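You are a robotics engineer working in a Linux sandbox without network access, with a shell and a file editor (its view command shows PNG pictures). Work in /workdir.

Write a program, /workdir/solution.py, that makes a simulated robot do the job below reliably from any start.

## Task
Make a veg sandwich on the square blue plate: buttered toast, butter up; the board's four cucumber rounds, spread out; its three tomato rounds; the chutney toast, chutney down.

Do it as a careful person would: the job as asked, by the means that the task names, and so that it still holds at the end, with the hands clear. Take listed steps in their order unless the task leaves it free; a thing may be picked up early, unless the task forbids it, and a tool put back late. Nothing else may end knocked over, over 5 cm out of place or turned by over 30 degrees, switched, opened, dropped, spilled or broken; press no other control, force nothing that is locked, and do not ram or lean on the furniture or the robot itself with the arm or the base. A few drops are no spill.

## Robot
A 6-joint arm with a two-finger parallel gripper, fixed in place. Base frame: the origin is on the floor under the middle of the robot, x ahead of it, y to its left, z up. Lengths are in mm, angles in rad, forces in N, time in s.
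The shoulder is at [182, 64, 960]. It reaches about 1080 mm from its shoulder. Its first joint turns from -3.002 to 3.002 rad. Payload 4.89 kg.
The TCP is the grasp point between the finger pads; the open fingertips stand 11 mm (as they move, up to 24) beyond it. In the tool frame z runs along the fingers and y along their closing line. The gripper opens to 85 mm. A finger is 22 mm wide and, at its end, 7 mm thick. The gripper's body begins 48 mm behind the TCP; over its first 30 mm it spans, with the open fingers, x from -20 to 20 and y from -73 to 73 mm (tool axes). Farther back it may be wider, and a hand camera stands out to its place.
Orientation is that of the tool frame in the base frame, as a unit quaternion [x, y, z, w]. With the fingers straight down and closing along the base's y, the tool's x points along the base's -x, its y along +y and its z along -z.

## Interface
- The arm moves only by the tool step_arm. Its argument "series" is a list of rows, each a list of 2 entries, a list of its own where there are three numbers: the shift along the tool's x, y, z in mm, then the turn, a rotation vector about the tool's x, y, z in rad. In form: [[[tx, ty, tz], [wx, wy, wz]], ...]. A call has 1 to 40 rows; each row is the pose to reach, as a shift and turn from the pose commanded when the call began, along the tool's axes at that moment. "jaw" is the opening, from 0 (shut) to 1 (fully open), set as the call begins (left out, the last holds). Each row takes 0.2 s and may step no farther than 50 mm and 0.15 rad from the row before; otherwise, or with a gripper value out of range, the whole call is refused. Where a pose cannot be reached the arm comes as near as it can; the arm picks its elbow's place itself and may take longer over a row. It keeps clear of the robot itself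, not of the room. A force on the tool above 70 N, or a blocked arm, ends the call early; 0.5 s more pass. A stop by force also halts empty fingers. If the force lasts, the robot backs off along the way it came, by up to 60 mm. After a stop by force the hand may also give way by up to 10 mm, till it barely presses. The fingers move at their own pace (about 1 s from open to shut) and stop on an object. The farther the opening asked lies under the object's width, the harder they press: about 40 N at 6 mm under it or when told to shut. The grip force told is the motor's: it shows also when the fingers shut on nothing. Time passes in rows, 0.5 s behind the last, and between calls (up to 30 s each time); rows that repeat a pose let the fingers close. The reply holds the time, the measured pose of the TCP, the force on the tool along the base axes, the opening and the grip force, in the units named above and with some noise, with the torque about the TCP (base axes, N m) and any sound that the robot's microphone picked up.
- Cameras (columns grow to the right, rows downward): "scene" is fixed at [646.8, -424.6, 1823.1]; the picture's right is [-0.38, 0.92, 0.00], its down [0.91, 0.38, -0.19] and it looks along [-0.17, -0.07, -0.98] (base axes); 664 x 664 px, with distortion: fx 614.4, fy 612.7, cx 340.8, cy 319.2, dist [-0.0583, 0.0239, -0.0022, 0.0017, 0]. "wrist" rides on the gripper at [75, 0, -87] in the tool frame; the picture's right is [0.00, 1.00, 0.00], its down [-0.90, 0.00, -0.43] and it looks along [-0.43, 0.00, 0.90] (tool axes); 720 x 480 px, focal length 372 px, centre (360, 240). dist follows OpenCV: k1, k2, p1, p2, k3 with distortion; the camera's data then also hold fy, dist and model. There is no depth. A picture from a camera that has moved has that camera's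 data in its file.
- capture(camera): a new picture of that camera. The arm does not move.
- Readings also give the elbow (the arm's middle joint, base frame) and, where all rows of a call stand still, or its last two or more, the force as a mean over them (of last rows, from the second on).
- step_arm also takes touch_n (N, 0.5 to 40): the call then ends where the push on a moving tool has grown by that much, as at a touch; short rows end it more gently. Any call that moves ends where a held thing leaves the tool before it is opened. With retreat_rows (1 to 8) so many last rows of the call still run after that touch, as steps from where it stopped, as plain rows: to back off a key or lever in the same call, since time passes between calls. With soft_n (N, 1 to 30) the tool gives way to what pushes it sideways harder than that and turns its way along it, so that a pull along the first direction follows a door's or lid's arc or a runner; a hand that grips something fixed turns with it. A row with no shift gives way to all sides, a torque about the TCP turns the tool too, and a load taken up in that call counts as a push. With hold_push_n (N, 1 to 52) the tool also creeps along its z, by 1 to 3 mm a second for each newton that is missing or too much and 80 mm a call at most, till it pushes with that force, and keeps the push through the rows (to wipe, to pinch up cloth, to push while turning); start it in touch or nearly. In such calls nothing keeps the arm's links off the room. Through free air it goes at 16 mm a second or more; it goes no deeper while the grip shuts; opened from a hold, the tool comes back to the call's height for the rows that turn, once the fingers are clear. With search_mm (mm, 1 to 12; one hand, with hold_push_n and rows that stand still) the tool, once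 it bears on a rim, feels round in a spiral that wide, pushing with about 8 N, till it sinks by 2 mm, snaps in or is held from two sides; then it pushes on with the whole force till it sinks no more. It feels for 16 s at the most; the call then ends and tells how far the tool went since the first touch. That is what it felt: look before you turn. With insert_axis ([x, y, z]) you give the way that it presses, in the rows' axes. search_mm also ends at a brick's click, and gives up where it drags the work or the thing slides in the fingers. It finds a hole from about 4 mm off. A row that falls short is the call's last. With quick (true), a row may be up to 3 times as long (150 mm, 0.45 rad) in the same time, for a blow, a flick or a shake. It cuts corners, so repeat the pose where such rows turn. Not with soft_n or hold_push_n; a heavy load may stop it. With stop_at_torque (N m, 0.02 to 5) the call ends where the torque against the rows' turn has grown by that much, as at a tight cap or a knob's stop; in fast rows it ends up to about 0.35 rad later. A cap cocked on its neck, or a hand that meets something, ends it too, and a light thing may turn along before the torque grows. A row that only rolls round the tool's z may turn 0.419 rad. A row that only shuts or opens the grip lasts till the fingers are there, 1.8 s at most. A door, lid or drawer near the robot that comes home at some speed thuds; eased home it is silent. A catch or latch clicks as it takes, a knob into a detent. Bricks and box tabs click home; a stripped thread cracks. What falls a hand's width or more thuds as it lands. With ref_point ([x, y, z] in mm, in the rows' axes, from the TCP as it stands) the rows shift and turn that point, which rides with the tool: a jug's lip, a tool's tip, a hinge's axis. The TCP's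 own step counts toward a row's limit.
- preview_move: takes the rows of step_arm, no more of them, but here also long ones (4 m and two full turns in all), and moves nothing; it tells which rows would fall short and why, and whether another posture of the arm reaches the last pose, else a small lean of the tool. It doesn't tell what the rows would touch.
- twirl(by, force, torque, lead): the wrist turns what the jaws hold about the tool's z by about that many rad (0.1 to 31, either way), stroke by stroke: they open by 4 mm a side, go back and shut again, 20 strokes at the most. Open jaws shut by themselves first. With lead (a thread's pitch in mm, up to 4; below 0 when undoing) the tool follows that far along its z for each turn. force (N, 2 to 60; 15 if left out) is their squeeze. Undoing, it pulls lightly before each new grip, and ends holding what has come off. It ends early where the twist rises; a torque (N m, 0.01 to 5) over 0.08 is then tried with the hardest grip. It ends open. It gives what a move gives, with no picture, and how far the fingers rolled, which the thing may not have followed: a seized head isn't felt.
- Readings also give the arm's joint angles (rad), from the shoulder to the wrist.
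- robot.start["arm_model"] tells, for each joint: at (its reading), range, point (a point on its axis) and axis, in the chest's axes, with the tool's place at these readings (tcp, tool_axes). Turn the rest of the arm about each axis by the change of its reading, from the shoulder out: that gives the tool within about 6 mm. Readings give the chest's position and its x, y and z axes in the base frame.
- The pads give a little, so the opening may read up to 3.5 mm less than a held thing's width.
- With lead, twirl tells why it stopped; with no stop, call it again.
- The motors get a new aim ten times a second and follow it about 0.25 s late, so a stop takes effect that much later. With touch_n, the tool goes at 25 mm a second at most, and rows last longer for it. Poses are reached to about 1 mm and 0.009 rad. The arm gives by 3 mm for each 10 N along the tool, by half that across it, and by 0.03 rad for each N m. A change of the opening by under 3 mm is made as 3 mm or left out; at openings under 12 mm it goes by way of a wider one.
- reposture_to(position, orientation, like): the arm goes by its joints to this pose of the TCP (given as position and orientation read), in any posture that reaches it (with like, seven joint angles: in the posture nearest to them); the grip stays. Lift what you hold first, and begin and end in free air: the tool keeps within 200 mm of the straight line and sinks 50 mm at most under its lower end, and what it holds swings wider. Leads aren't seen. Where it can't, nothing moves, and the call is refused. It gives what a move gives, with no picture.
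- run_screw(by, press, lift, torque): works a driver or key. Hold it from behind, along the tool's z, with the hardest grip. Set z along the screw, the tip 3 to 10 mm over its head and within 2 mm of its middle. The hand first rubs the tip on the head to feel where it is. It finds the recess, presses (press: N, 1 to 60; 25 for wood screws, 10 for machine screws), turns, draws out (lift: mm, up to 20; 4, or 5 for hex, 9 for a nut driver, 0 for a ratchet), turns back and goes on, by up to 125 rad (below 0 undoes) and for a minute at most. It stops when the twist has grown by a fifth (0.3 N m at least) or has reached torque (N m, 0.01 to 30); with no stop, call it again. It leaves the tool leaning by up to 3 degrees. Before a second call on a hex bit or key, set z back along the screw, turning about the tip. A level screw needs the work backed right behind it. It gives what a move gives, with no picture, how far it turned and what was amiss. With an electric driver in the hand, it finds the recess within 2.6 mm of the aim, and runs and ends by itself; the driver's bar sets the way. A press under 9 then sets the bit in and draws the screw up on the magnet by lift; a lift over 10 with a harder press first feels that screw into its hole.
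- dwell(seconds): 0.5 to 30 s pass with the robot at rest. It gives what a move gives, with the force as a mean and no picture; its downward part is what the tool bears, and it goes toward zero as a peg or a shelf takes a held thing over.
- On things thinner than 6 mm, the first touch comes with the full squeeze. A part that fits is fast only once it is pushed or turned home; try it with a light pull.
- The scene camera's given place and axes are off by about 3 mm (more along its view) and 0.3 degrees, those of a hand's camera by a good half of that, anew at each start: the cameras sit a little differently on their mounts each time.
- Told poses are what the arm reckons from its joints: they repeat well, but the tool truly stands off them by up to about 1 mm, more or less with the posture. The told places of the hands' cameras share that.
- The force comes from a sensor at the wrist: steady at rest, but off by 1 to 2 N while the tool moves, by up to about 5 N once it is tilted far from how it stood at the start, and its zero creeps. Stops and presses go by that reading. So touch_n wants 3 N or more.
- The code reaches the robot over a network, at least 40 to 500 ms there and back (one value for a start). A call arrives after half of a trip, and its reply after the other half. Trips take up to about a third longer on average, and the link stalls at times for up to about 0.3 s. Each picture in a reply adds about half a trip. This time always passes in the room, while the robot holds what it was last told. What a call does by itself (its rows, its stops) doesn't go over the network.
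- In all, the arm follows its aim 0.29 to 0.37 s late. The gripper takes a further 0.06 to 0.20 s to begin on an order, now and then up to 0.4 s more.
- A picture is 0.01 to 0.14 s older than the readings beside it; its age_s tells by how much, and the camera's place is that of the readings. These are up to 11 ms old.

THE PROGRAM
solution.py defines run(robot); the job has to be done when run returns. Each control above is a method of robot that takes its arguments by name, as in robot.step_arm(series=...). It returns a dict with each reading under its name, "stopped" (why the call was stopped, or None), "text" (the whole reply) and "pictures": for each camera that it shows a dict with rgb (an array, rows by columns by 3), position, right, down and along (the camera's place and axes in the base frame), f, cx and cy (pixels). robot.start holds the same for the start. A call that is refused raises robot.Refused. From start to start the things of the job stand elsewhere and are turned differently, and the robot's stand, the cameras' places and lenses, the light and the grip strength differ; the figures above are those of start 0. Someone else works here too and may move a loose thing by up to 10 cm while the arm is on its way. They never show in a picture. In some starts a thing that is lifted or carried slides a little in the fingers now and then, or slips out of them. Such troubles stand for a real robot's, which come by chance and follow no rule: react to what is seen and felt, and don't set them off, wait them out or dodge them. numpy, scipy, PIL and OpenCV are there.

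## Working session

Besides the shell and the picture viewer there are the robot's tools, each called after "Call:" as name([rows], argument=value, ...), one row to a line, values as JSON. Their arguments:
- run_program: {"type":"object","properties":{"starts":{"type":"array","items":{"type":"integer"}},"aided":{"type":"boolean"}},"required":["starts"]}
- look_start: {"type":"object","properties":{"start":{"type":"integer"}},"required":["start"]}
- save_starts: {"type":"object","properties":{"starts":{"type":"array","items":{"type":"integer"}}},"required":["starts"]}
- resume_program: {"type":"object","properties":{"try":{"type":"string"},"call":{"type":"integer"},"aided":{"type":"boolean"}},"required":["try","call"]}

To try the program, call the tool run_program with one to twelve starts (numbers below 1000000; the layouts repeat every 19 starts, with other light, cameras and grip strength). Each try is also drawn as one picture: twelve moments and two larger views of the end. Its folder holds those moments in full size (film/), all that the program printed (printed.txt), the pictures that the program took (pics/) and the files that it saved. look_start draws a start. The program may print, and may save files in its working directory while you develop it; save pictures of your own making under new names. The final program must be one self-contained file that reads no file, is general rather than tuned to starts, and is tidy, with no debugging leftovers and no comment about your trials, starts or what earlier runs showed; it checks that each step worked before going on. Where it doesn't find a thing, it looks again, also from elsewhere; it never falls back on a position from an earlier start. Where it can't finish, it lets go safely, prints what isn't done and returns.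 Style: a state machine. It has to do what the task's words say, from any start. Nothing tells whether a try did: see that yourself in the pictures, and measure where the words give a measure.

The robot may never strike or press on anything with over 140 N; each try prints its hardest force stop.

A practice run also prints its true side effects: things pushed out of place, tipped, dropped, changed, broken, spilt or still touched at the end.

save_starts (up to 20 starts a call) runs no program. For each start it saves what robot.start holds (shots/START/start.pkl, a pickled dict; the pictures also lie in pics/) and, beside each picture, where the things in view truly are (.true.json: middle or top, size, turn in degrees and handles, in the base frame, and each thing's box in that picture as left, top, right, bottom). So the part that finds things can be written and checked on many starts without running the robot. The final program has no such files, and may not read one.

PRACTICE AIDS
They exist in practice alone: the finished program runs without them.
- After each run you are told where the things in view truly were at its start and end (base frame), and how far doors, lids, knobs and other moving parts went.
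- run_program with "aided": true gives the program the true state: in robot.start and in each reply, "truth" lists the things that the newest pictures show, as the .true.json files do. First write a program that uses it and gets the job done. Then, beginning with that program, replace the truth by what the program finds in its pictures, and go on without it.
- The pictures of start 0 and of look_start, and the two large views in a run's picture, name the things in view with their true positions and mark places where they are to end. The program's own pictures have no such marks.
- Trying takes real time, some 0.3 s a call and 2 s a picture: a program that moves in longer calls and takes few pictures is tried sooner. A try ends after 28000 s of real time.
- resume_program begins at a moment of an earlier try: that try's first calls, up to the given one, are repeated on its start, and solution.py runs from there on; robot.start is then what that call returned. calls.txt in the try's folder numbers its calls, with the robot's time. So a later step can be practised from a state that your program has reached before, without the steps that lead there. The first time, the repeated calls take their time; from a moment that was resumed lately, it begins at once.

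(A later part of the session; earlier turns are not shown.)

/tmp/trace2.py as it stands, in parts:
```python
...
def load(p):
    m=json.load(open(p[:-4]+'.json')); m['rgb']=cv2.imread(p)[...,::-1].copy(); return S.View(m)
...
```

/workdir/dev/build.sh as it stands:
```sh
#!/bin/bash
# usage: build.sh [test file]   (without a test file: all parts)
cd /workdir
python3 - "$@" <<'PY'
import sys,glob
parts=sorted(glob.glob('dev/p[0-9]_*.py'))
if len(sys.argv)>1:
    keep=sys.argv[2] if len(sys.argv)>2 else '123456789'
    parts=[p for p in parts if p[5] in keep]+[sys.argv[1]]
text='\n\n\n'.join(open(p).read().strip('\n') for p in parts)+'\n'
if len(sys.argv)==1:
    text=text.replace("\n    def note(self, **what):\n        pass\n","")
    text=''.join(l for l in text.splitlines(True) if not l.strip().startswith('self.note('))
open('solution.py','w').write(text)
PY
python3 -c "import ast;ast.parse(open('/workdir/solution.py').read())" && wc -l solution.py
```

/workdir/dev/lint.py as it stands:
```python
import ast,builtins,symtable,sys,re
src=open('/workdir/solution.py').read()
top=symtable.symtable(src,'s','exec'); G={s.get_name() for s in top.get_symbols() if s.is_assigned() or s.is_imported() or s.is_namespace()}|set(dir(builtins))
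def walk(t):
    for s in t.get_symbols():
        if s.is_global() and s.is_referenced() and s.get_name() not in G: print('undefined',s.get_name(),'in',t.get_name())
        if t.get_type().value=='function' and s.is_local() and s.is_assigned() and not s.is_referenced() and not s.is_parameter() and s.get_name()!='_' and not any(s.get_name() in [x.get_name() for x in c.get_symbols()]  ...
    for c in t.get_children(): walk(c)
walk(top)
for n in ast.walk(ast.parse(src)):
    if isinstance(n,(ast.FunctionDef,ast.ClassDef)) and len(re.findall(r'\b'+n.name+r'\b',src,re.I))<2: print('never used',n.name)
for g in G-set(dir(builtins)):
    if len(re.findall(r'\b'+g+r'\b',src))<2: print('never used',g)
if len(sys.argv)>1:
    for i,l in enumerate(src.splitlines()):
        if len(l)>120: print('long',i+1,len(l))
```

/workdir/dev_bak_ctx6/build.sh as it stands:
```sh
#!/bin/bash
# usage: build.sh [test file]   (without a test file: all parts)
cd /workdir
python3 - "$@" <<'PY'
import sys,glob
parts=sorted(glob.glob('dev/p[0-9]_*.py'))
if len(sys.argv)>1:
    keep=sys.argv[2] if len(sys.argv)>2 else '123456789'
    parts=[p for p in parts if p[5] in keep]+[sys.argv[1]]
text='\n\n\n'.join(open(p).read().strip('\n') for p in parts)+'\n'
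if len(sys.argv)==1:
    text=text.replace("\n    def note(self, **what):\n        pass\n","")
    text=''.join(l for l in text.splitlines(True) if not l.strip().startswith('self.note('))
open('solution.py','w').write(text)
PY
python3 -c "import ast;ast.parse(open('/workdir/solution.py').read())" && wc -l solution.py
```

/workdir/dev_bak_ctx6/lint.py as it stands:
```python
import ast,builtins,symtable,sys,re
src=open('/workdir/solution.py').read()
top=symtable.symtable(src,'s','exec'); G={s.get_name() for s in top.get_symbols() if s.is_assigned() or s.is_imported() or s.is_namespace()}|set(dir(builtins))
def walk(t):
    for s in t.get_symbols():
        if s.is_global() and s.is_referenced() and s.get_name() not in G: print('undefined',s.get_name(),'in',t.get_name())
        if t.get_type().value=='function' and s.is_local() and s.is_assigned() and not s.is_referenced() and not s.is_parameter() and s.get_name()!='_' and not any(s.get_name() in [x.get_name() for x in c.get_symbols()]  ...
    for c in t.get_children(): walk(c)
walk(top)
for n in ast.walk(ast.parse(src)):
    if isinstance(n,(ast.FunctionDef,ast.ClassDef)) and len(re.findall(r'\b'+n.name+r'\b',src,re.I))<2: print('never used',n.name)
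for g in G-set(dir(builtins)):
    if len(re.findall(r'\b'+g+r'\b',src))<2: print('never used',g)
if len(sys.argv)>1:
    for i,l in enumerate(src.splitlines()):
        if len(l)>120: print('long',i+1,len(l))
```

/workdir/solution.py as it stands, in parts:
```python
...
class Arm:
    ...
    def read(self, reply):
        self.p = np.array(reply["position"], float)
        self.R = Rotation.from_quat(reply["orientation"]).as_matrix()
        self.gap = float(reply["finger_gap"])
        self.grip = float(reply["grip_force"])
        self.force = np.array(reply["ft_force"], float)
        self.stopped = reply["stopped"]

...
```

Call:
run_program(starts=[261,299,318,337,356,213,327], aided=true)

```text
start 261: the program ran to its end; ended at 67 s after 58 calls; force stops 0; side effects: none; picture: runs/037_start261/film.png
truly, at the start (base frame, mm): buttered toast middle [282.0, -482.0, 816.0], turned 177.0 degrees; cucumber round middle [694.0, -452.0, 771.0], turned -134.0 degrees; cucumber round middle [846.0, -493.0, 773.0], turned 27.0 degrees; cucumber round middle [559.0, -602.0, 775.0], turned 13.0 degrees; tomato round middle [808.0, -610.0, 776.0], turned 115.0 degrees; tomato round middle [573.0, -485.0, 776.0], turned -110.0 degrees; tomato round middle [658.0, -573.0, 776.0], turned -87.0 degrees; chutney toast middle [280.0, -538.0, 816.0], turned 177.0 degrees; square blue plate middle [454.0, -511.0, 769.0], turned -97.0 degrees; toast rack middle [281.0, -510.0, 784.0], turned 177.0 degrees; steel chutney spoon middle [179.0, -788.0, 766.0], turned 84.0 degrees; bread slice middle [332.0, -788.0, 786.0]; bread slice middle [330.0, -791.0, 773.0]; plate of spare bread middle [330.0, -790.0, 769.0], turned 40.0 degrees
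truly, at the end (base frame, mm): buttered toast middle [282.0, -482.0, 816.0], turned 177.0 degrees; cucumber round middle [694.0, -452.0, 771.0], turned -134.0 degrees; cucumber round middle [846.0, -493.0, 773.0], turned 27.0 degrees; cucumber round middle [466.0, -448.0, 763.0], turned -34.0 degrees; cucumber round middle [559.0, -602.0, 775.0], turned 13.0 degrees; tomato round middle [808.0, -610.0, 776.0], turned 115.0 degrees; tomato round middle [573.0, -485.0, 776.0], turned -110.0 degrees; tomato round middle [658.0, -573.0, 776.0], turned -87.0 degrees; chutney toast middle [280.0, -538.0, 816.0], turned 177.0 degrees; square blue plate middle [451.0, -553.0, 764.0], turned -97.0 degrees; pale wooden board middle [695.0, -545.0, 766.0], turned -180.0 degrees; sugar pot middle [945.0, -490.0, 781.0], turned -180.0 degrees; brass bowl middle [923.0, -600.0, 780.0], turned 180.0 degrees; brass tumbler middle [1036.0, -490.0, 797.0], turned 180.0 degrees; steel bowl of green chutney middle [700.0, -722.0, 782.0], turned 0.0 degrees; small steel dip bowl middle [950.0, -712.0, 778.0], turned 0.0 degrees
troubles: []

start 299: the program ran to its end; ended at 72 s after 58 calls; force stops 0; side effects: none; picture: runs/037_start299/film.png
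truly, at the start (base frame, mm): buttered toast middle [282.0, -482.0, 816.0], turned 177.0 degrees; cucumber round middle [694.0, -452.0, 771.0], turned -134.0 degrees; cucumber round middle [846.0, -493.0, 773.0], turned 27.0 degrees; cucumber round middle [465.0, -453.0, 764.0], turned -34.0 degrees; cucumber round middle [559.0, -602.0, 775.0], turned 13.0 degrees; tomato round middle [808.0, -610.0, 776.0], turned 115.0 degrees; tomato round middle [573.0, -485.0, 776.0], turned -110.0 degrees; tomato round middle [658.0, -573.0, 776.0], turned -87.0 degrees; chutney toast middle [280.0, -538.0, 816.0], turned 177.0 degrees; square blue plate middle [454.0, -511.0, 769.0], turned -97.0 degrees; toast rack middle [281.0, -510.0, 784.0], turned 177.0 degrees
truly, at the end (base frame, mm): buttered toast middle [282.0, -482.0, 816.0], turned 177.0 degrees; cucumber round middle [694.0, -452.0, 771.0], turned -134.0 degrees; cucumber round middle [846.0, -493.0, 773.0], turned 27.0 degrees; cucumber round middle [465.0, -450.0, 763.0], turned -33.0 degrees; cucumber round middle [559.0, -602.0, 775.0], turned 13.0 degrees; tomato round middle [808.0, -610.0, 776.0], turned 115.0 degrees; tomato round middle [573.0, -485.0, 776.0], turned -110.0 degrees; tomato round middle [658.0, -573.0, 776.0], turned -87.0 degrees; chutney toast middle [280.0, -538.0, 816.0], turned 177.0 degrees; square blue plate middle [450.0, -554.0, 764.0], turned -97.0 degrees; sugar pot middle [945.0, -490.0, 781.0], turned -180.0 degrees; pale wooden board middle [695.0, -545.0, 766.0], turned -180.0 degrees; brass bowl middle [923.0, -600.0, 780.0], turned 180.0 degrees; brass tumbler middle [1036.0, -490.0, 797.0], turned 180.0 degrees; steel bowl of green chutney middle [700.0, -722.0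, 782.0], turned 0.0 degrees; small steel dip bowl middle [950.0, -712.0, 778.0], turned 0.0 degrees
troubles: []

start 318: the program ran to its end; ended at 71 s after 58 calls; force stops 0; side effects: none; picture: runs/037_start318/film.png
truly, at the start (base frame, mm): buttered toast middle [282.0, -482.0, 816.0], turned 177.0 degrees; cucumber round middle [694.0, -452.0, 771.0], turned -134.0 degrees; cucumber round middle [846.0, -493.0, 773.0], turned 27.0 degrees; cucumber round middle [465.0, -453.0, 764.0], turned -34.0 degrees; cucumber round middle [559.0, -602.0, 775.0], turned 13.0 degrees; tomato round middle [808.0, -610.0, 776.0], turned 115.0 degrees; tomato round middle [573.0, -485.0, 776.0], turned -110.0 degrees; tomato round middle [658.0, -573.0, 776.0], turned -87.0 degrees; chutney toast middle [280.0, -538.0, 816.0], turned 177.0 degrees; square blue plate middle [454.0, -511.0, 769.0], turned -97.0 degrees; toast rack middle [281.0, -510.0, 784.0], turned 177.0 degrees
truly, at the end (base frame, mm): buttered toast middle [282.0, -482.0, 816.0], turned 177.0 degrees; cucumber round middle [694.0, -452.0, 771.0], turned -134.0 degrees; cucumber round middle [846.0, -493.0, 773.0], turned 27.0 degrees; cucumber round middle [466.0, -448.0, 763.0], turned -34.0 degrees; cucumber round middle [559.0, -602.0, 775.0], turned 13.0 degrees; tomato round middle [808.0, -610.0, 776.0], turned 115.0 degrees; tomato round middle [573.0, -485.0, 776.0], turned -110.0 degrees; tomato round middle [658.0, -573.0, 776.0], turned -87.0 degrees; chutney toast middle [280.0, -538.0, 816.0], turned 177.0 degrees; square blue plate middle [450.0, -551.0, 764.0], turned -96.0 degrees; pale wooden board middle [695.0, -545.0, 766.0], turned -180.0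 degrees; sugar pot middle [945.0, -490.0, 781.0], turned -180.0 degrees; brass bowl middle [923.0, -600.0, 780.0], turned 180.0 degrees; brass tumbler middle [1036.0, -490.0, 797.0], turned -180.0 degrees; steel bowl of green chutney middle [700.0, -722.0, 782.0], turned 0.0 degrees; small steel dip bowl middle [950.0, -712.0, 778.0], turned 0.0 degrees
troubles: []

start 337: the program ran to its end; ended at 82 s after 58 calls; force stops 0; side effects: none; picture: runs/037_start337/film.png
truly, at the start (base frame, mm): buttered toast middle [282.0, -482.0, 816.0], turned 177.0 degrees; cucumber round middle [694.0, -452.0, 771.0], turned -134.0 degrees; cucumber round middle [846.0, -493.0, 773.0], turned 27.0 degrees; cucumber round middle [465.0, -453.0, 764.0], turned -34.0 degrees; cucumber round middle [559.0, -602.0, 775.0], turned 13.0 degrees; tomato round middle [808.0, -610.0, 776.0], turned 115.0 degrees; tomato round middle [573.0, -485.0, 776.0], turned -110.0 degrees; tomato round middle [658.0, -573.0, 776.0], turned -87.0 degrees; chutney toast middle [280.0, -538.0, 816.0], turned 177.0 degrees; square blue plate middle [454.0, -511.0, 769.0], turned -97.0 degrees; toast rack middle [281.0, -510.0, 784.0], turned 177.0 degrees; bread slice middle [332.0, -788.0, 786.0]; bread slice middle [330.0, -791.0, 773.0]; plate of spare bread middle [330.0, -790.0, 769.0], turned 40.0 degrees; block of soft butter middle [539.0, -765.0, 777.0]; steel chutney spoon middle [179.0, -788.0, 766.0], turned 84.0 degrees
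truly, at the end (base frame, mm): buttered toast middle [282.0, -482.0, 816.0], turned 177.0 degrees; cucumber round middle [694.0, -452.0, 771.0], turned -134.0 degrees; cucumber round middle [846.0, -493.0, 773.0], turned 27.0 degrees; cucumber round middle [465.0, -452.0, 763.0], turned -34.0 degrees; cucumber round middle [559.0, -602.0, 775.0], turned 13.0 degrees; tomato round middle [808.0, -610.0, 776.0], turned 115.0 degrees; tomato round middle [573.0, -485.0, 776.0], turned -110.0 degrees; tomato round middle [658.0, -573.0, 776.0], turned -87.0 degrees; chutney toast middle [280.0, -538.0, 816.0], turned 177.0 degrees; square blue plate middle [449.0, -552.0, 764.0], turned -97.0 degrees; pale wooden board middle [695.0, -545.0, 766.0], turned -180.0 degrees; sugar pot middle [945.0, -490.0, 781.0], turned -180.0 degrees; brass bowl middle [923.0, -600.0, 780.0], turned 180.0 degrees; brass tumbler middle [1036.0, -490.0, 797.0], turned -180.0 degrees; steel bowl of green chutney middle [700.0, -722.0, 782.0], turned 0.0 degrees; small steel dip bowl middle [950.0, -712.0, 778.0], turned 0.0 degrees
troubles: []

start 356: the program ran to its end; ended at 63 s after 58 calls; force stops 0; side effects: none; picture: runs/037_start356/film.png
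truly, at the start (base frame, mm): buttered toast middle [282.0, -482.0, 816.0], turned 177.0 degrees; cucumber round middle [694.0, -452.0, 771.0], turned -134.0 degrees; cucumber round middle [846.0, -493.0, 773.0], turned 27.0 degrees; cucumber round middle [465.0, -453.0, 764.0], turned -34.0 degrees; cucumber round middle [559.0, -602.0, 775.0], turned 13.0 degrees; tomato round middle [808.0, -610.0, 776.0], turned 115.0 degrees; tomato round middle [573.0, -485.0, 776.0], turned -110.0 degrees; tomato round middle [658.0, -573.0, 776.0], turned -87.0 degrees; chutney toast middle [280.0, -538.0, 816.0], turned 177.0 degrees; square blue plate middle [454.0, -511.0, 769.0], turned -97.0 degrees; toast rack middle [281.0, -510.0, 784.0], turned 177.0 degrees; pale wooden board middle [695.0, -545.0, 766.0], turned -180.0 degrees
truly, at the end (base frame, mm): buttered toast middle [282.0, -482.0, 816.0], turned 177.0 degrees; cucumber round middle [694.0, -452.0, 771.0], turned -134.0 degrees; cucumber round middle [846.0, -493.0, 773.0], turned 27.0 degrees; cucumber round middle [465.0, -453.0, 763.0], turned -34.0 degrees; cucumber round middle [559.0, -602.0, 775.0], turned 13.0 degrees; tomato round middle [808.0, -610.0, 776.0], turned 115.0 degrees; tomato round middle [573.0, -485.0, 776.0], turned -110.0 degrees; tomato round middle [658.0, -573.0, 776.0], turned -87.0 degrees; chutney toast middle [280.0, -538.0, 816.0], turned 177.0 degrees; square blue plate middle [450.0, -552.0, 764.0], turned -97.0 degrees; pale wooden board middle [695.0, -545.0, 766.0], turned -180.0 degrees; sugar pot middle [945.0, -490.0, 781.0], turned -180.0 degrees; brass bowl middle [923.0, -600.0, 780.0], turned 180.0 degrees; brass tumbler middle [1036.0, -490.0, 797.0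], turned -180.0 degrees; steel bowl of green chutney middle [700.0, -722.0, 782.0], turned 0.0 degrees; small steel dip bowl middle [950.0, -712.0, 778.0], turned 0.0 degrees
troubles: []

start 213: the program ran to its end; ended at 73 s after 58 calls; force stops 0; side effects: none; picture: runs/037_start213/film.png
truly, at the start (base frame, mm): buttered toast middle [230.0, -463.0, 816.0], turned 179.0 degrees; cucumber round middle [886.0, -371.0, 763.0], turned 71.0 degrees; cucumber round middle [705.0, -530.0, 775.0], turned 68.0 degrees; cucumber round middle [517.0, -556.0, 763.0], turned -54.0 degrees; cucumber round middle [440.0, -396.0, 764.0], turned -133.0 degrees; tomato round middle [836.0, -558.0, 776.0], turned -75.0 degrees; tomato round middle [705.0, -368.0, 764.0], turned 127.0 degrees; tomato round middle [547.0, -472.0, 775.0], turned -42.0 degrees; chutney toast middle [229.0, -519.0, 816.0], turned 179.0 degrees; square blue plate middle [409.0, -467.0, 769.0], turned 86.0 degrees; toast rack middle [230.0, -491.0, 784.0], turned 179.0 degrees; steel chutney spoon middle [179.0, -738.0, 766.0], turned 84.0 degrees
truly, at the end (base frame, mm): buttered toast middle [230.0, -463.0, 816.0], turned 179.0 degrees; cucumber round middle [886.0, -371.0, 763.0], turned 71.0 degrees; cucumber round middle [705.0, -530.0, 775.0], turned 68.0 degrees; cucumber round middle [517.0, -556.0, 763.0], turned -54.0 degrees; cucumber round middle [440.0, -396.0, 763.0], turned -133.0 degrees; tomato round middle [836.0, -558.0, 776.0], turned -75.0 degrees; tomato round middle [705.0, -368.0, 764.0], turned 127.0 degrees; tomato round middle [547.0, -472.0, 775.0], turned -42.0 degrees; chutney toast middle [229.0, -519.0, 816.0], turned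 179.0 degrees; square blue plate middle [407.0, -496.0, 764.0], turned 86.0 degrees; pale wooden board middle [695.0, -495.0, 766.0], turned 180.0 degrees; sugar pot middle [945.0, -440.0, 781.0], turned -180.0 degrees; brass bowl middle [923.0, -550.0, 780.0], turned 180.0 degrees; brass tumbler middle [1036.0, -440.0, 797.0], turned -180.0 degrees; steel bowl of green chutney middle [700.0, -672.0, 782.0], turned 0.0 degrees; small steel dip bowl middle [950.0, -662.0, 778.0], turned 0.0 degrees
troubles: []

start 327: the program ran to its end; ended at 88 s after 70 calls; force stops 0; side effects: none; picture: runs/037_start327/film.png
truly, at the start (base frame, mm): buttered toast middle [230.0, -463.0, 816.0], turned 179.0 degrees; cucumber round middle [886.0, -371.0, 763.0], turned 71.0 degrees; cucumber round middle [705.0, -530.0, 775.0], turned 68.0 degrees; cucumber round middle [517.0, -556.0, 763.0], turned -54.0 degrees; cucumber round middle [440.0, -396.0, 764.0], turned -133.0 degrees; tomato round middle [836.0, -558.0, 776.0], turned -75.0 degrees; tomato round middle [705.0, -368.0, 764.0], turned 127.0 degrees; tomato round middle [547.0, -472.0, 775.0], turned -42.0 degrees; chutney toast middle [229.0, -519.0, 816.0], turned 179.0 degrees; square blue plate middle [409.0, -467.0, 769.0], turned 86.0 degrees; toast rack middle [230.0, -491.0, 784.0], turned 179.0 degrees
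truly, at the end (base frame, mm): buttered toast middle [230.0, -463.0, 816.0], turned 179.0 degrees; cucumber round middle [886.0, -371.0, 763.0], turned 71.0 degrees; cucumber round middle [705.0, -530.0, 775.0], turned 68.0 degrees; cucumber round middle [517.0, -556.0, 763.0], turned -54.0 degrees; cucumber round middle [440.0, -396.0, 763.0], turned -133.0 degrees; tomato round middle [836.0, -558.0, 776.0], turned -75.0 degrees; tomato round middle [705.0, -368.0, 764.0], turned 127.0 degrees; tomato round middle [547.0, -472.0, 775.0], turned -42.0 degrees; chutney toast middle [229.0, -519.0, 816.0], turned 179.0 degrees; square blue plate middle [376.0, -524.0, 764.0], turned 89.0 degrees; toast rack middle [230.0, -491.0, 784.0], turned 179.0 degrees; steel chutney spoon middle [179.0, -738.0, 766.0], turned 84.0 degrees; bread slice middle [332.0, -738.0, 786.0]; bread slice middle [330.0, -741.0, 773.0]; plate of spare bread middle [330.0, -740.0, 769.0], turned 40.0 degrees; block of soft butter middle [539.0, -715.0, 777.0]
Not done: 1 x buttered toast, 4 x cucumber round, 3 x tomato round, 1 x chutney toast. The last trouble: the plate has been moved.
troubles: ['the plate has been moved']
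```

```bash
cd /workdir && dev/build.sh && python dev/lint.py; diff dev_bak_ctx6/solution_run033.py solution.py; md5sum solution.py; rm -rf __pycache__
```

```text
1620 solution.py
unused side in hide_hand
unused best in find_boxes
unused soft in find_rounds
unused patch in lying_signs
unused around in leaning
unused gap in finger_points
unused y in finger_points
unused back in finger_points
unused fingers in plan_release
202,203c202,208
<         return [[(self.R.T @ (p - self.p)).tolist(), Rotation.from_matrix(self.R.T @ R).as_rotvec().tolist()]
<                 for p, R in poses]
---
>         """Poses as shifts and turns from the present one; the turns go on growing past half a circle."""
>         rows, last = [], np.zeros(3)
>         for p, R in poses:
>             short = Rotation.from_matrix(self.R.T @ R).as_rotvec()
>             last = short if np.linalg.norm(short - last) < np.pi else short - 2 * np.pi * unit(short + 1e-9)
>             rows.append([(self.R.T @ (p - self.p)).tolist(), last.tolist()])
>         return rows
746a752
> LEVEL_TILT = 0.035
841c847,849
<         old, plate = self.plate, replace(plate, top=plate.top + UP * (self.table - plate.lowest))
---
>         old = self.plate
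>         if plate.tilt < LEVEL_TILT:
>             plate = replace(plate, top=plate.top + UP * (self.table - plate.lowest))
972c980,981
< RIM_GAP = 20.0
---
> RIM_GAP, RIM_RELEASE = 20.0, 13.0
> DRAG_LIMIT = 43.0
976c985
<     """Tool poses that draw a plate off what it rests on: at its high rim, lifted, drawn away, and set down."""
---
>     """Tool poses that draw a plate off what it rests on: at its high rim, lifted, drawn away, and let down."""
993c1002
<         poses = [(p, R), tipped(0.03, 0), tipped(0.03, shift), tipped(-plate.tilt, shift)]
---
>         poses = [(p, R), tipped(0.03, 0), tipped(0.03, shift), tipped(0.01 - plate.tilt, shift)]
1104c1113,1114
<         self.hold = self.unchecked = self.plate_home = None
---
>         self.dragged = np.zeros(3)
>         self.hold = self.unchecked = None
1211c1221
<         return levelled(plate) if plate.tilt < 0.035 or self.room.stack else plate
---
>         return levelled(plate) if plate.tilt < LEVEL_TILT or self.room.stack else plate
1376c1386
<         if self.room.plate.tilt > 0.02 and not self.room.stack:
---
>         if self.room.plate.tilt >= LEVEL_TILT and not self.room.stack:
1383,1387c1393,1399
<         if self.plate_home is None:
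<             self.plate_home = room.plate.top
<         (p, R), lifted, drawn, down = plan_drag(arm, room, 44 - apart(room.plate.top, self.plate_home))
<         self.travel(p + 50 * UP, R, gap=RIM_GAP, via=[(p + 8 * UP, R)])
<         if arm.move(p - 2 * UP, R, shift=2, touch=3) and arm.p[2] > p[2] + 1.5:
---
>         (p, R), *way = plan_drag(arm, room, DRAG_LIMIT - np.linalg.norm(self.dragged))
>         self.travel(p + 50 * UP, R, gap=RIM_GAP)
>         seen = fit([arm.picture()], room.plate, 6.0, (6, 6, 1), spin=0.03, in_sight=0.3)
>         if seen.score < 0.4 or apart(seen.top, room.plate.top) > 4.5:
>             raise Trouble("the plate is not where it was seen")
>         self.go([(p + 8 * UP, R)])
>         if arm.move(p - 3 * UP, R, shift=1.5, touch=3) and arm.p[2] > p[2] + 2:
1390,1391c1402,1403
<         arm.set_gap(PLATE_RIM - 3)
<         if arm.grip < 5 or arm.gap > PLATE_RIM + 3:
---
>         arm.set_gap(PLATE_RIM - 6)
>         if arm.grip < 2 or abs(arm.gap - PLATE_RIM) > 3:
1392a1405,1407
>         shift = way[-1][0] - p
>         lifted, drawn, down = ((place + arm.p - p, axes) for place, axes in way)
>         self.dragged += level(shift)
1395c1410
<         arm.set_gap(RIM_GAP)
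---
>         arm.set_gap(RIM_RELEASE)
1397c1412
<         room.move_plate(levelled(replace(room.plate, top=room.plate.top + down[0] - p)))
---
>         room.move_plate(levelled(replace(room.plate, top=room.plate.top + shift)))
08f383257031375fb700c83ce92bcdb9  solution.py
```

Call:
run_program(starts=[400,401,402,403,404,405,406,407,408,409,410,411], aided=false)

```text
start 400: the program ran to its end; ended at 635 s after 488 calls; force stops 0; side effects: none; picture: runs/038_start400/film.png
truly, at the start (base frame, mm): buttered toast middle [333.0, -634.0, 816.0], turned -178.0 degrees; cucumber round middle [772.0, -556.0, 775.0], turned -111.0 degrees; cucumber round middle [592.0, -663.0, 774.0], turned 89.0 degrees; cucumber round middle [511.0, -555.0, 769.0], turned -122.0 degrees; cucumber round middle [620.0, -547.0, 773.0], turned 96.0 degrees; tomato round middle [823.0, -721.0, 774.0], turned 20.0 degrees; tomato round middle [753.0, -672.0, 776.0], turned -85.0 degrees; tomato round middle [686.0, -635.0, 776.0], turned 175.0 degrees; chutney toast middle [335.0, -690.0, 816.0], turned -178.0 degrees; square blue plate middle [499.0, -641.0, 764.0], turned 179.0 degrees; steel chutney spoon middle [229.0, -888.0, 766.0], turned 84.0 degrees
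truly, at the end (base frame, mm): buttered toast middle [500.0, -640.0, 771.0], turned -1.0 degrees; chutney toast middle [499.0, -638.0, 799.0], turned 179.0 degrees; square blue plate middle [499.0, -641.0, 764.0], turned 179.0 degrees; toast rack middle [334.0, -662.0, 784.0], turned -178.0 degrees; bread slice middle [382.0, -888.0, 786.0]; bread slice middle [380.0, -891.0, 773.0]; plate of spare bread middle [380.0, -890.0, 769.0], turned 40.0 degrees; block of soft butter middle [589.0, -865.0, 777.0]; steel butter dish middle [590.0, -865.0, 767.0], turned 0.0 degrees; steel chutney spoon middle [229.0, -888.0, 766.0], turned 84.0 degrees; pale wooden board middle [754.0, -635.0, 766.0], turned 179.0 degrees; steel bowl of green chutney middle [750.0, -822.0, 782.0], turned 0.0 degrees

start 401: the program ran to its end; ended at 736 s after 530 calls; force stops 0; side effects: none; picture: runs/038_start401/film.png
truly, at the start (base frame, mm): buttered toast middle [146.0, -524.0, 816.0], turned 161.0 degrees; cucumber round middle [739.0, -468.0, 775.0], turned 122.0 degrees; cucumber round middle [500.0, -493.0, 775.0], turned 114.0 degrees; cucumber round middle [640.0, -437.0, 763.0], turned 149.0 degrees; cucumber round middle [381.0, -627.0, 769.0], turned -11.0 degrees; tomato round middle [726.0, -599.0, 776.0], turned 92.0 degrees; tomato round middle [529.0, -626.0, 775.0], turned 172.0 degrees; tomato round middle [400.0, -438.0, 764.0], turned 171.0 degrees; chutney toast middle [128.0, -577.0, 816.0], turned 161.0 degrees; square blue plate middle [337.0, -529.0, 764.0], turned 172.0 degrees; pale wooden board middle [601.0, -541.0, 766.0], turned -179.0 degrees; toast rack middle [137.0, -550.0, 784.0], turned 161.0 degrees
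truly, at the end (base frame, mm): buttered toast middle [339.0, -528.0, 771.0], turned -8.0 degrees; chutney toast middle [338.0, -526.0, 799.0], turned 171.0 degrees; square blue plate middle [337.0, -529.0, 764.0], turned 172.0 degrees; block of soft butter middle [439.0, -765.0, 777.0]; steel butter dish middle [440.0, -765.0, 767.0], turned 0.0 degrees; pale wooden board middle [601.0, -541.0, 766.0], turned -179.0 degrees; toast rack middle [137.0, -550.0, 784.0], turned 161.0 degrees; bread slice middle [232.0, -788.0, 786.0]; steel bowl of green chutney middle [600.0, -722.0, 782.0], turned 0.0 degrees; bread slice middle [230.0, -791.0, 773.0]; plate of spare bread middle [230.0, -790.0, 769.0], turned 40.0 degrees; steel chutney spoon middle [79.0, -788.0, 766.0], turned 84.0 degrees

start 402: the program ran to its end; ended at 652 s after 479 calls; force stops 0; side effects: none; picture: runs/038_start402/film.png
truly, at the start (base frame, mm): buttered toast middle [118.0, -464.0, 816.0], turned 176.0 degrees; cucumber round middle [729.0, -430.0, 775.0], turned -128.0 degrees; cucumber round middle [542.0, -550.0, 775.0], turned 63.0 degrees; cucumber round middle [537.0, -431.0, 775.0], turned 10.0 degrees; cucumber round middle [446.0, -458.0, 774.0], turned 171.0 degrees; tomato round middle [642.0, -534.0, 776.0], turned 163.0 degrees; tomato round middle [418.0, -545.0, 764.0], turned 170.0 degrees; tomato round middle [736.0, -574.0, 776.0], turned 88.0 degrees; chutney toast middle [114.0, -520.0, 816.0], turned 176.0 degrees; square blue plate middle [296.0, -468.0, 764.0], turned 2.0 degrees; toast rack middle [116.0, -492.0, 784.0], turned 176.0 degrees; pale wooden board middle [595.0, -495.0, 766.0], turned 180.0 degrees; block of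 soft butter middle [439.0, -715.0, 777.0]; steel butter dish middle [440.0, -715.0, 767.0], turned 0.0 degrees; bread slice middle [232.0, -738.0, 786.0]
truly, at the end (base frame, mm): buttered toast middle [296.0, -468.0, 771.0], turned -88.0 degrees; chutney toast middle [295.0, -467.0, 799.0], turned 91.0 degrees; square blue plate middle [296.0, -468.0, 764.0], turned 2.0 degrees; toast rack middle [116.0, -492.0, 784.0], turned 176.0 degrees; bread slice middle [232.0, -738.0, 786.0]; bread slice middle [230.0, -741.0, 773.0]; steel chutney spoon middle [79.0, -738.0, 766.0], turned 84.0 degrees; plate of spare bread middle [230.0, -740.0, 769.0], turned 40.0 degrees; block of soft butter middle [439.0, -715.0, 777.0]; steel butter dish middle [440.0, -715.0, 767.0], turned 0.0 degrees

start 403: the program ran to its end; ended at 801 s after 540 calls; force stops 0; side effects: none; picture: runs/038_start403/film.png
truly, at the start (base frame, mm): buttered toast middle [230.0, -463.0, 816.0], turned 179.0 degrees; cucumber round middle [886.0, -371.0, 763.0], turned 71.0 degrees; cucumber round middle [705.0, -530.0, 775.0], turned 68.0 degrees; cucumber round middle [517.0, -556.0, 763.0], turned -54.0 degrees; cucumber round middle [440.0, -396.0, 764.0], turned -133.0 degrees; tomato round middle [836.0, -558.0, 776.0], turned -75.0 degrees; tomato round middle [705.0, -368.0, 764.0], turned 127.0 degrees; tomato round middle [547.0, -472.0, 775.0], turned -42.0 degrees; chutney toast middle [229.0, -519.0, 816.0], turned 179.0 degrees; square blue plate middle [409.0, -467.0, 769.0], turned 86.0 degrees; toast rack middle [230.0, -491.0, 784.0], turned 179.0 degrees; steel chutney spoon middle [179.0, -738.0, 766.0], turned 84.0 degrees; bread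 slice middle [332.0, -738.0, 786.0]; bread slice middle [330.0, -741.0, 773.0]; plate of spare bread middle [330.0, -740.0, 769.0], turned 40.0 degrees
truly, at the end (base frame, mm): buttered toast middle [405.0, -500.0, 771.0], turned -4.0 degrees; chutney toast middle [407.0, -499.0, 799.0], turned 176.0 degrees; square blue plate middle [407.0, -500.0, 764.0], turned 86.0 degrees; block of soft butter middle [539.0, -715.0, 777.0]; steel butter dish middle [540.0, -715.0, 767.0], turned 0.0 degrees; bread slice middle [332.0, -738.0, 786.0]; bread slice middle [330.0, -741.0, 773.0]; toast rack middle [230.0, -491.0, 784.0], turned 179.0 degrees; plate of spare bread middle [330.0, -740.0, 769.0], turned 40.0 degrees; pale wooden board middle [695.0, -495.0, 766.0], turned 180.0 degrees; steel bowl of green chutney middle [700.0, -672.0, 782.0], turned 0.0 degrees; steel chutney spoon middle [179.0, -738.0, 766.0], turned 84.0 degrees

start 404: the program ran to its end; ended at 585 s after 514 calls; force stops 0; side effects: none; picture: runs/038_start404/film.png
truly, at the start (base frame, mm): buttered toast middle [285.0, -417.0, 816.0], turned 177.0 degrees; cucumber round middle [590.0, -386.0, 763.0], turned -15.0 degrees; cucumber round middle [612.0, -563.0, 775.0], turned -85.0 degrees; cucumber round middle [505.0, -404.0, 768.0], turned 120.0 degrees; cucumber round middle [720.0, -565.0, 775.0], turned 60.0 degrees; tomato round middle [686.0, -461.0, 776.0], turned 74.0 degrees; tomato round middle [774.0, -375.0, 764.0], turned -64.0 degrees; tomato round middle [542.0, -563.0, 773.0], turned 130.0 degrees; chutney toast middle [282.0, -473.0, 816.0], turned 177.0 degrees; square blue plate middle [431.0, -501.0, 764.0], turned -179.0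 degrees
truly, at the end (base frame, mm): buttered toast middle [433.0, -501.0, 771.0], turned 1.0 degrees; chutney toast middle [434.0, -499.0, 799.0], turned -179.0 degrees; square blue plate middle [431.0, -501.0, 764.0], turned -179.0 degrees; toast rack middle [283.0, -445.0, 784.0], turned 177.0 degrees; bread slice middle [332.0, -738.0, 786.0]; bread slice middle [330.0, -741.0, 773.0]; plate of spare bread middle [330.0, -740.0, 769.0], turned 40.0 degrees; block of soft butter middle [539.0, -715.0, 777.0]; steel butter dish middle [540.0, -715.0, 767.0], turned 0.0 degrees; steel chutney spoon middle [179.0, -738.0, 766.0], turned 84.0 degrees; pale wooden board middle [695.0, -495.0, 766.0], turned -180.0 degrees; steel bowl of green chutney middle [700.0, -672.0, 782.0], turned 0.0 degrees

start 405: the program ran to its end; ended at 628 s after 532 calls; force stops 0; side effects: none; picture: runs/038_start405/film.png
truly, at the start (base frame, mm): buttered toast middle [220.0, -507.0, 816.0], turned 175.0 degrees; cucumber round middle [559.0, -621.0, 775.0], turned -178.0 degrees; cucumber round middle [483.0, -631.0, 772.0], turned -25.0 degrees; cucumber round middle [477.0, -509.0, 774.0], turned -109.0 degrees; cucumber round middle [261.0, -430.0, 763.0], turned 115.0 degrees; tomato round middle [776.0, -624.0, 774.0], turned 78.0 degrees; tomato round middle [543.0, -557.0, 776.0], turned 52.0 degrees; tomato round middle [439.0, -436.0, 764.0], turned -88.0 degrees; chutney toast middle [215.0, -563.0, 816.0], turned 175.0 degrees; square blue plate middle [390.0, -555.0, 764.0], turned -180.0 degrees; toast rack middle [218.0, -535.0, 784.0], turned 175.0 degrees; steel chutney spoon middle [129.0, -788.0, 766.0], turned 84.0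 degrees; bread slice middle [282.0, -788.0, 786.0]
truly, at the end (base frame, mm): buttered toast middle [387.0, -555.0, 771.0], turned 0.0 degrees; chutney toast middle [387.0, -554.0, 799.0], turned -179.0 degrees; square blue plate middle [390.0, -555.0, 764.0], turned -180.0 degrees; toast rack middle [218.0, -535.0, 784.0], turned 175.0 degrees; bread slice middle [282.0, -788.0, 786.0]; bread slice middle [280.0, -791.0, 773.0]; plate of spare bread middle [280.0, -790.0, 769.0], turned 40.0 degrees; block of soft butter middle [489.0, -765.0, 777.0]; steel butter dish middle [490.0, -765.0, 767.0], turned 0.0 degrees; steel chutney spoon middle [129.0, -788.0, 766.0], turned 84.0 degrees; pale wooden board middle [637.0, -542.0, 766.0], turned -179.0 degrees; steel bowl of green chutney middle [650.0, -722.0, 782.0], turned 0.0 degrees; cucumber slice middle [321.0, -1001.0, 766.0], turned -114.0 degrees

start 406: the program ran to its end; ended at 640 s after 500 calls; force stops 0; side effects: none; picture: runs/038_start406/film.png
truly, at the start (base frame, mm): buttered toast middle [125.0, -581.0, 816.0], turned -177.0 degrees; cucumber round middle [724.0, -591.0, 763.0], turned -175.0 degrees; cucumber round middle [383.0, -536.0, 763.0], turned -67.0 degrees; cucumber round middle [564.0, -708.0, 775.0], turned 44.0 degrees; cucumber round middle [500.0, -572.0, 775.0], turned -160.0 degrees; tomato round middle [594.0, -533.0, 764.0], turned 74.0 degrees; tomato round middle [375.0, -721.0, 770.0], turned -110.0 degrees; tomato round middle [650.0, -694.0, 776.0], turned 142.0 degrees; chutney toast middle [128.0, -637.0, 816.0], turned -177.0 degrees; square blue plate middle [290.0, -655.0, 764.0], turned 180.0 degrees; toast rack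 middle [127.0, -609.0, 784.0], turned -177.0 degrees; steel chutney spoon middle [29.0, -888.0, 766.0], turned 84.0 degrees
truly, at the end (base frame, mm): buttered toast middle [292.0, -655.0, 771.0], turned 0.0 degrees; chutney toast middle [293.0, -654.0, 799.0], turned 90.0 degrees; square blue plate middle [290.0, -655.0, 764.0], turned 180.0 degrees; toast rack middle [127.0, -609.0, 784.0], turned -177.0 degrees; bread slice middle [182.0, -888.0, 786.0]; bread slice middle [180.0, -891.0, 773.0]; plate of spare bread middle [180.0, -890.0, 769.0], turned 40.0 degrees; steel chutney spoon middle [29.0, -888.0, 766.0], turned 84.0 degrees; block of soft butter middle [389.0, -865.0, 777.0]; steel butter dish middle [390.0, -865.0, 767.0], turned 0.0 degrees; pale wooden board middle [545.0, -645.0, 766.0], turned 180.0 degrees

start 407: the program ran to its end; ended at 832 s after 561 calls; force stops 0; side effects: none; picture: runs/038_start407/film.png
truly, at the start (base frame, mm): buttered toast middle [316.0, -424.0, 816.0], turned 174.0 degrees; cucumber round middle [892.0, -432.0, 775.0], turned 89.0 degrees; cucumber round middle [551.0, -411.0, 768.0], turned 80.0 degrees; cucumber round middle [436.0, -375.0, 763.0], turned 154.0 degrees; cucumber round middle [686.0, -450.0, 775.0], turned 20.0 degrees; tomato round middle [778.0, -455.0, 776.0], turned 113.0 degrees; tomato round middle [856.0, -568.0, 776.0], turned 73.0 degrees; tomato round middle [697.0, -384.0, 764.0], turned -85.0 degrees; chutney toast middle [310.0, -480.0, 816.0], turned 174.0 degrees; square blue plate middle [500.0, -504.0, 764.0], turned -179.0 degrees
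truly, at the end (base frame, mm): buttered toast middle [503.0, -504.0, 771.0], turned 0.0 degrees; chutney toast middle [501.0, -504.0, 799.0], turned -180.0 degrees; square blue plate middle [500.0, -504.0, 764.0], turned -179.0 degrees; block of soft butter middle [589.0, -715.0, 777.0]; steel butter dish middle [590.0, -715.0, 767.0], turned 0.0 degrees; pale wooden board middle [745.0, -495.0, 766.0], turned -180.0 degrees; bread slice middle [382.0, -738.0, 786.0]; steel bowl of green chutney middle [750.0, -672.0, 782.0], turned 0.0 degrees; bread slice middle [380.0, -741.0, 773.0]; plate of spare bread middle [380.0, -740.0, 769.0], turned 40.0 degrees; toast rack middle [313.0, -452.0, 784.0], turned 174.0 degrees; steel chutney spoon middle [229.0, -738.0, 766.0], turned 84.0 degrees

start 408: the program ran to its end; ended at 636 s after 496 calls; force stops 0; side effects: none; picture: runs/038_start408/film.png
truly, at the start (base frame, mm): buttered toast middle [196.0, -531.0, 816.0], turned 180.0 degrees; cucumber round middle [762.0, -480.0, 775.0], turned -120.0 degrees; cucumber round middle [659.0, -559.0, 775.0], turned 11.0 degrees; cucumber round middle [455.0, -630.0, 763.0], turned 125.0 degrees; cucumber round middle [579.0, -425.0, 763.0], turned 18.0 degrees; tomato round middle [749.0, -615.0, 776.0], turned 43.0 degrees; tomato round middle [643.0, -630.0, 774.0], turned 59.0 degrees; tomato round middle [562.0, -555.0, 776.0], turned -117.0 degrees; chutney toast middle [195.0, -587.0, 816.0], turned 180.0 degrees; square blue plate middle [386.0, -533.0, 764.0], turned -118.0 degrees
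truly, at the end (base frame, mm): buttered toast middle [388.0, -531.0, 771.0], turned 63.0 degrees; chutney toast middle [387.0, -532.0, 799.0], turned -117.0 degrees; square blue plate middle [386.0, -533.0, 764.0], turned -118.0 degrees; pale wooden board middle [645.0, -545.0, 766.0], turned 180.0 degrees; toast rack middle [195.0, -559.0, 784.0], turned 180.0 degrees; block of soft butter middle [489.0, -765.0, 777.0]; steel butter dish middle [490.0, -765.0, 767.0], turned 0.0 degrees; steel bowl of green chutney middle [650.0, -722.0, 782.0], turned 0.0 degrees; bread slice middle [282.0, -788.0, 786.0]; bread slice middle [280.0, -791.0, 773.0]; plate of spare bread middle [280.0, -790.0, 769.0], turned 40.0 degrees

start 409: the program ran to its end; ended at 797 s after 519 calls; force stops 0; side effects: none; picture: runs/038_start409/film.png
truly, at the start (base frame, mm): buttered toast middle [318.0, -511.0, 816.0], turned 177.0 degrees; cucumber round middle [851.0, -435.0, 763.0], turned 99.0 degrees; cucumber round middle [588.0, -467.0, 774.0], turned -165.0 degrees; cucumber round middle [620.0, -552.0, 775.0], turned 156.0 degrees; cucumber round middle [517.0, -624.0, 763.0], turned 159.0 degrees; tomato round middle [877.0, -560.0, 776.0], turned -124.0 degrees; tomato round middle [779.0, -594.0, 776.0], turned -18.0 degrees; tomato round middle [793.0, -482.0, 776.0], turned -3.0 degrees; chutney toast middle [315.0, -567.0, 816.0], turned 177.0 degrees; square blue plate middle [482.0, -512.0, 764.0], turned -106.0 degrees
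truly, at the end (base frame, mm): buttered toast middle [484.0, -512.0, 771.0], turned -16.0 degrees; chutney toast middle [486.0, -513.0, 799.0], turned 164.0 degrees; square blue plate middle [482.0, -512.0, 764.0], turned -106.0 degrees; toast rack middle [317.0, -539.0, 784.0], turned 177.0 degrees; block of soft butter middle [589.0, -765.0, 777.0]; bread slice middle [382.0, -788.0, 786.0]; steel butter dish middle [590.0, -765.0, 767.0], turned 0.0 degrees; bread slice middle [380.0, -791.0, 773.0]; plate of spare bread middle [380.0, -790.0, 769.0], turned 40.0 degrees; pale wooden board middle [745.0, -545.0, 766.0], turned 180.0 degrees; steel bowl of green chutney middle [750.0, -722.0, 782.0], turned 0.0 degrees; steel chutney spoon middle [229.0, -788.0, 766.0], turned 84.0 degrees

start 410: the program ran to its end; ended at 617 s after 480 calls; force stops 0; side effects: none; picture: runs/038_start410/film.png
truly, at the start (base frame, mm): buttered toast middle [139.0, -367.0, 816.0], turned 177.0 degrees; cucumber round middle [560.0, -411.0, 775.0], turned -172.0 degrees; cucumber round middle [750.0, -403.0, 771.0], turned -126.0 degrees; cucumber round middle [386.0, -349.0, 763.0], turned -126.0 degrees; cucumber round middle [515.0, -502.0, 775.0], turned -35.0 degrees; tomato round middle [670.0, -482.0, 776.0], turned 44.0 degrees; tomato round middle [400.0, -519.0, 769.0], turned -61.0 degrees; tomato round middle [509.0, -340.0, 764.0], turned 82.0 degrees; chutney toast middle [136.0, -423.0, 816.0], turned 177.0 degrees; square blue plate middle [307.0, -459.0, 764.0], turned -180.0 degrees; bread slice middle [232.0, -688.0, 786.0]; block of soft butter middle [439.0, -665.0, 777.0]; bread slice middle [230.0, -691.0, 773.0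]; steel butter dish middle [440.0, -665.0, 767.0], turned 0.0 degrees; plate of spare bread middle [230.0, -690.0, 769.0], turned 40.0 degrees; toast rack middle [137.0, -395.0, 784.0], turned 177.0 degrees
truly, at the end (base frame, mm): buttered toast middle [307.0, -460.0, 771.0], turned -90.0 degrees; chutney toast middle [304.0, -457.0, 799.0], turned 90.0 degrees; square blue plate middle [307.0, -459.0, 764.0], turned -180.0 degrees; toast rack middle [137.0, -395.0, 784.0], turned 177.0 degrees; bread slice middle [232.0, -688.0, 786.0]; bread slice middle [230.0, -691.0, 773.0]; plate of spare bread middle [230.0, -690.0, 769.0], turned 40.0 degrees; pale wooden board middle [595.0, -445.0, 766.0], turned -180.0 degrees; block of soft butter middle [439.0, -665.0, 777.0]; steel chutney spoon middle [79.0, -688.0, 766.0], turned 84.0 degrees; steel butter dish middle [440.0, -665.0, 767.0], turned 0.0 degrees

start 411: the program ran to its end; ended at 555 s after 514 calls; force stops 0; side effects: none; picture: runs/038_start411/film.png
truly, at the start (base frame, mm): buttered toast middle [166.0, -509.0, 816.0], turned -170.0 degrees; cucumber round middle [681.0, -413.0, 763.0], turned 137.0 degrees; cucumber round middle [588.0, -475.0, 775.0], turned -62.0 degrees; cucumber round middle [819.0, -456.0, 763.0], turned 168.0 degrees; cucumber round middle [285.0, -468.0, 769.0], turned -69.0 degrees; tomato round middle [744.0, -577.0, 776.0], turned 80.0 degrees; tomato round middle [645.0, -582.0, 776.0], turned -84.0 degrees; tomato round middle [565.0, -601.0, 776.0], turned -24.0 degrees; chutney toast middle [176.0, -564.0, 816.0], turned -170.0 degrees; square blue plate middle [363.0, -558.0, 764.0], turned 179.0 degrees; toast rack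 middle [171.0, -536.0, 784.0], turned -170.0 degrees; steel chutney spoon middle [129.0, -788.0, 766.0], turned 84.0 degrees; bread slice middle [282.0, -788.0, 786.0]; bread slice middle [280.0, -791.0, 773.0]; plate of spare bread middle [280.0, -790.0, 769.0], turned 40.0 degrees
truly, at the end (base frame, mm): buttered toast middle [361.0, -558.0, 771.0], turned -1.0 degrees; chutney toast middle [364.0, -557.0, 799.0], turned 179.0 degrees; square blue plate middle [363.0, -558.0, 764.0], turned 179.0 degrees; block of soft butter middle [489.0, -765.0, 777.0]; steel butter dish middle [490.0, -765.0, 767.0], turned 0.0 degrees; bread slice middle [282.0, -788.0, 786.0]; bread slice middle [280.0, -791.0, 773.0]; plate of spare bread middle [280.0, -790.0, 769.0], turned 40.0 degrees; toast rack middle [171.0, -536.0, 784.0], turned -170.0 degrees; pale wooden board middle [645.0, -545.0, 766.0], turned 180.0 degrees; steel bowl of green chutney middle [650.0, -722.0, 782.0], turned 0.0 degrees; steel chutney spoon middle [129.0, -788.0, 766.0], turned 84.0 degrees; cucumber slice middle [321.0, -1001.0, 766.0], turned -114.0 degrees
```

```bash
cd /workdir && md5sum solution.py runs/038_start400/solution.py
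cat runs/038_*/printed.txt | wc -c
python - <<'EOF'
import ast
src=open('/workdir/solution.py').read(); tree=ast.parse(src); n=0
for f in ast.walk(tree):
    if isinstance(f,ast.FunctionDef):
        st={x.id for x in ast.walk(f) if isinstance(x,ast.Name) and isinstance(x.ctx,ast.Store)}
        ld={x.id for x in ast.walk(f) if isinstance(x,ast.Name) and isinstance(x.ctx,ast.Load)}
        for name in st-ld-{'_'}: print('really unused',name,f.name); n+=1
print('unused locals',n,'| longest line',max(map(len,src.splitlines())))
EOF
grep -nE "open\(|pickle|truth|note\(|imwrite|sleep" solution.py
cat > dev/verify.py <<'EOF'
"""Per try: four cucumbers, three tomatoes, last picture; plus how often it surveyed and pinched (dev only)."""
import sys, json, glob, os, cv2, numpy as np
def meta(p): return {k:np.array(v) for k,v in json.load(open(p[:-4]+'.json')).items()}
def crop(path,c,z,half=85,px=128):
    m=meta(path); g=np.linspace(-half,half,px); X,Y=np.meshgrid(c[0]+g,c[1]-g)
    P=np.stack([X,Y,np.full_like(X,z)],-1)-m['position']; d=P@m['along']
    return cv2.remap(cv2.imread(path),(m['cx']+m['f']*(P@m['right'])/d).astype('f4'),(m['cy']+m['f']*(P@m['down'])/d).astype('f4'),cv2.INTER_LINEAR)
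cols=[]; run=sys.argv[1]
for arg in sys.argv[3:]:
    s,x,y=arg.split(','); c=np.array([float(x),float(y),780.]); d=f'runs/{run}_start{s}'
    pics=sorted(glob.glob(d+'/pics/*_wrist.png')); pairs=[]
    for a,b in zip(pics,pics[1:]):
        A,B=meta(a),meta(b); base=np.linalg.norm(A['position']-B['position'])
        if A['along']@B['along']>0.9995 and A['right']@B['right']>0.9995 and 120<base<140:
            ray=(A['position']+B['position'])/2-c
            if abs(np.linalg.norm(ray)-232)<22 and np.linalg.norm(ray[:2])<115 and ray[2]>195: pairs.append(b)
    print(s,'round checks',len(pairs),'scene pictures',len(glob.glob(d+'/pics/*_scene.png')))
    tiles=[crop(p,c,786) for p in ([pairs[0]]*7+pairs)[-7:]]+[crop(pics[-1],c,800)]
    cv2.putText(tiles[0],s,(2,13),0,0.5,(0,255,255),2); cols.append(np.vstack(tiles))
cv2.imwrite(sys.argv[2],np.hstack(cols))
EOF
python dev/verify.py 038 /tmp/v38.png 400,499,-641 401,337,-529 402,296,-468 403,407,-500 404,431,-501 405,390,-555 406,290,-655 407,500,-504 408,386,-533 409,482,-512 410,307,-459 411,363,-558
```

```text
08f383257031375fb700c83ce92bcdb9  solution.py
08f383257031375fb700c83ce92bcdb9  runs/038_start400/solution.py
0
unused locals 0 | longest line 120
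400 round checks 9 scene pictures 4
401 round checks 7 scene pictures 3
402 round checks 7 scene pictures 3
403 round checks 7 scene pictures 4
404 round checks 8 scene pictures 3
405 round checks 8 scene pictures 3
406 round checks 7 scene pictures 3
407 round checks 9 scene pictures 3
408 round checks 8 scene pictures 3
409 round checks 7 scene pictures 3
410 round checks 7 scene pictures 3
411 round checks 7 scene pictures 3
```

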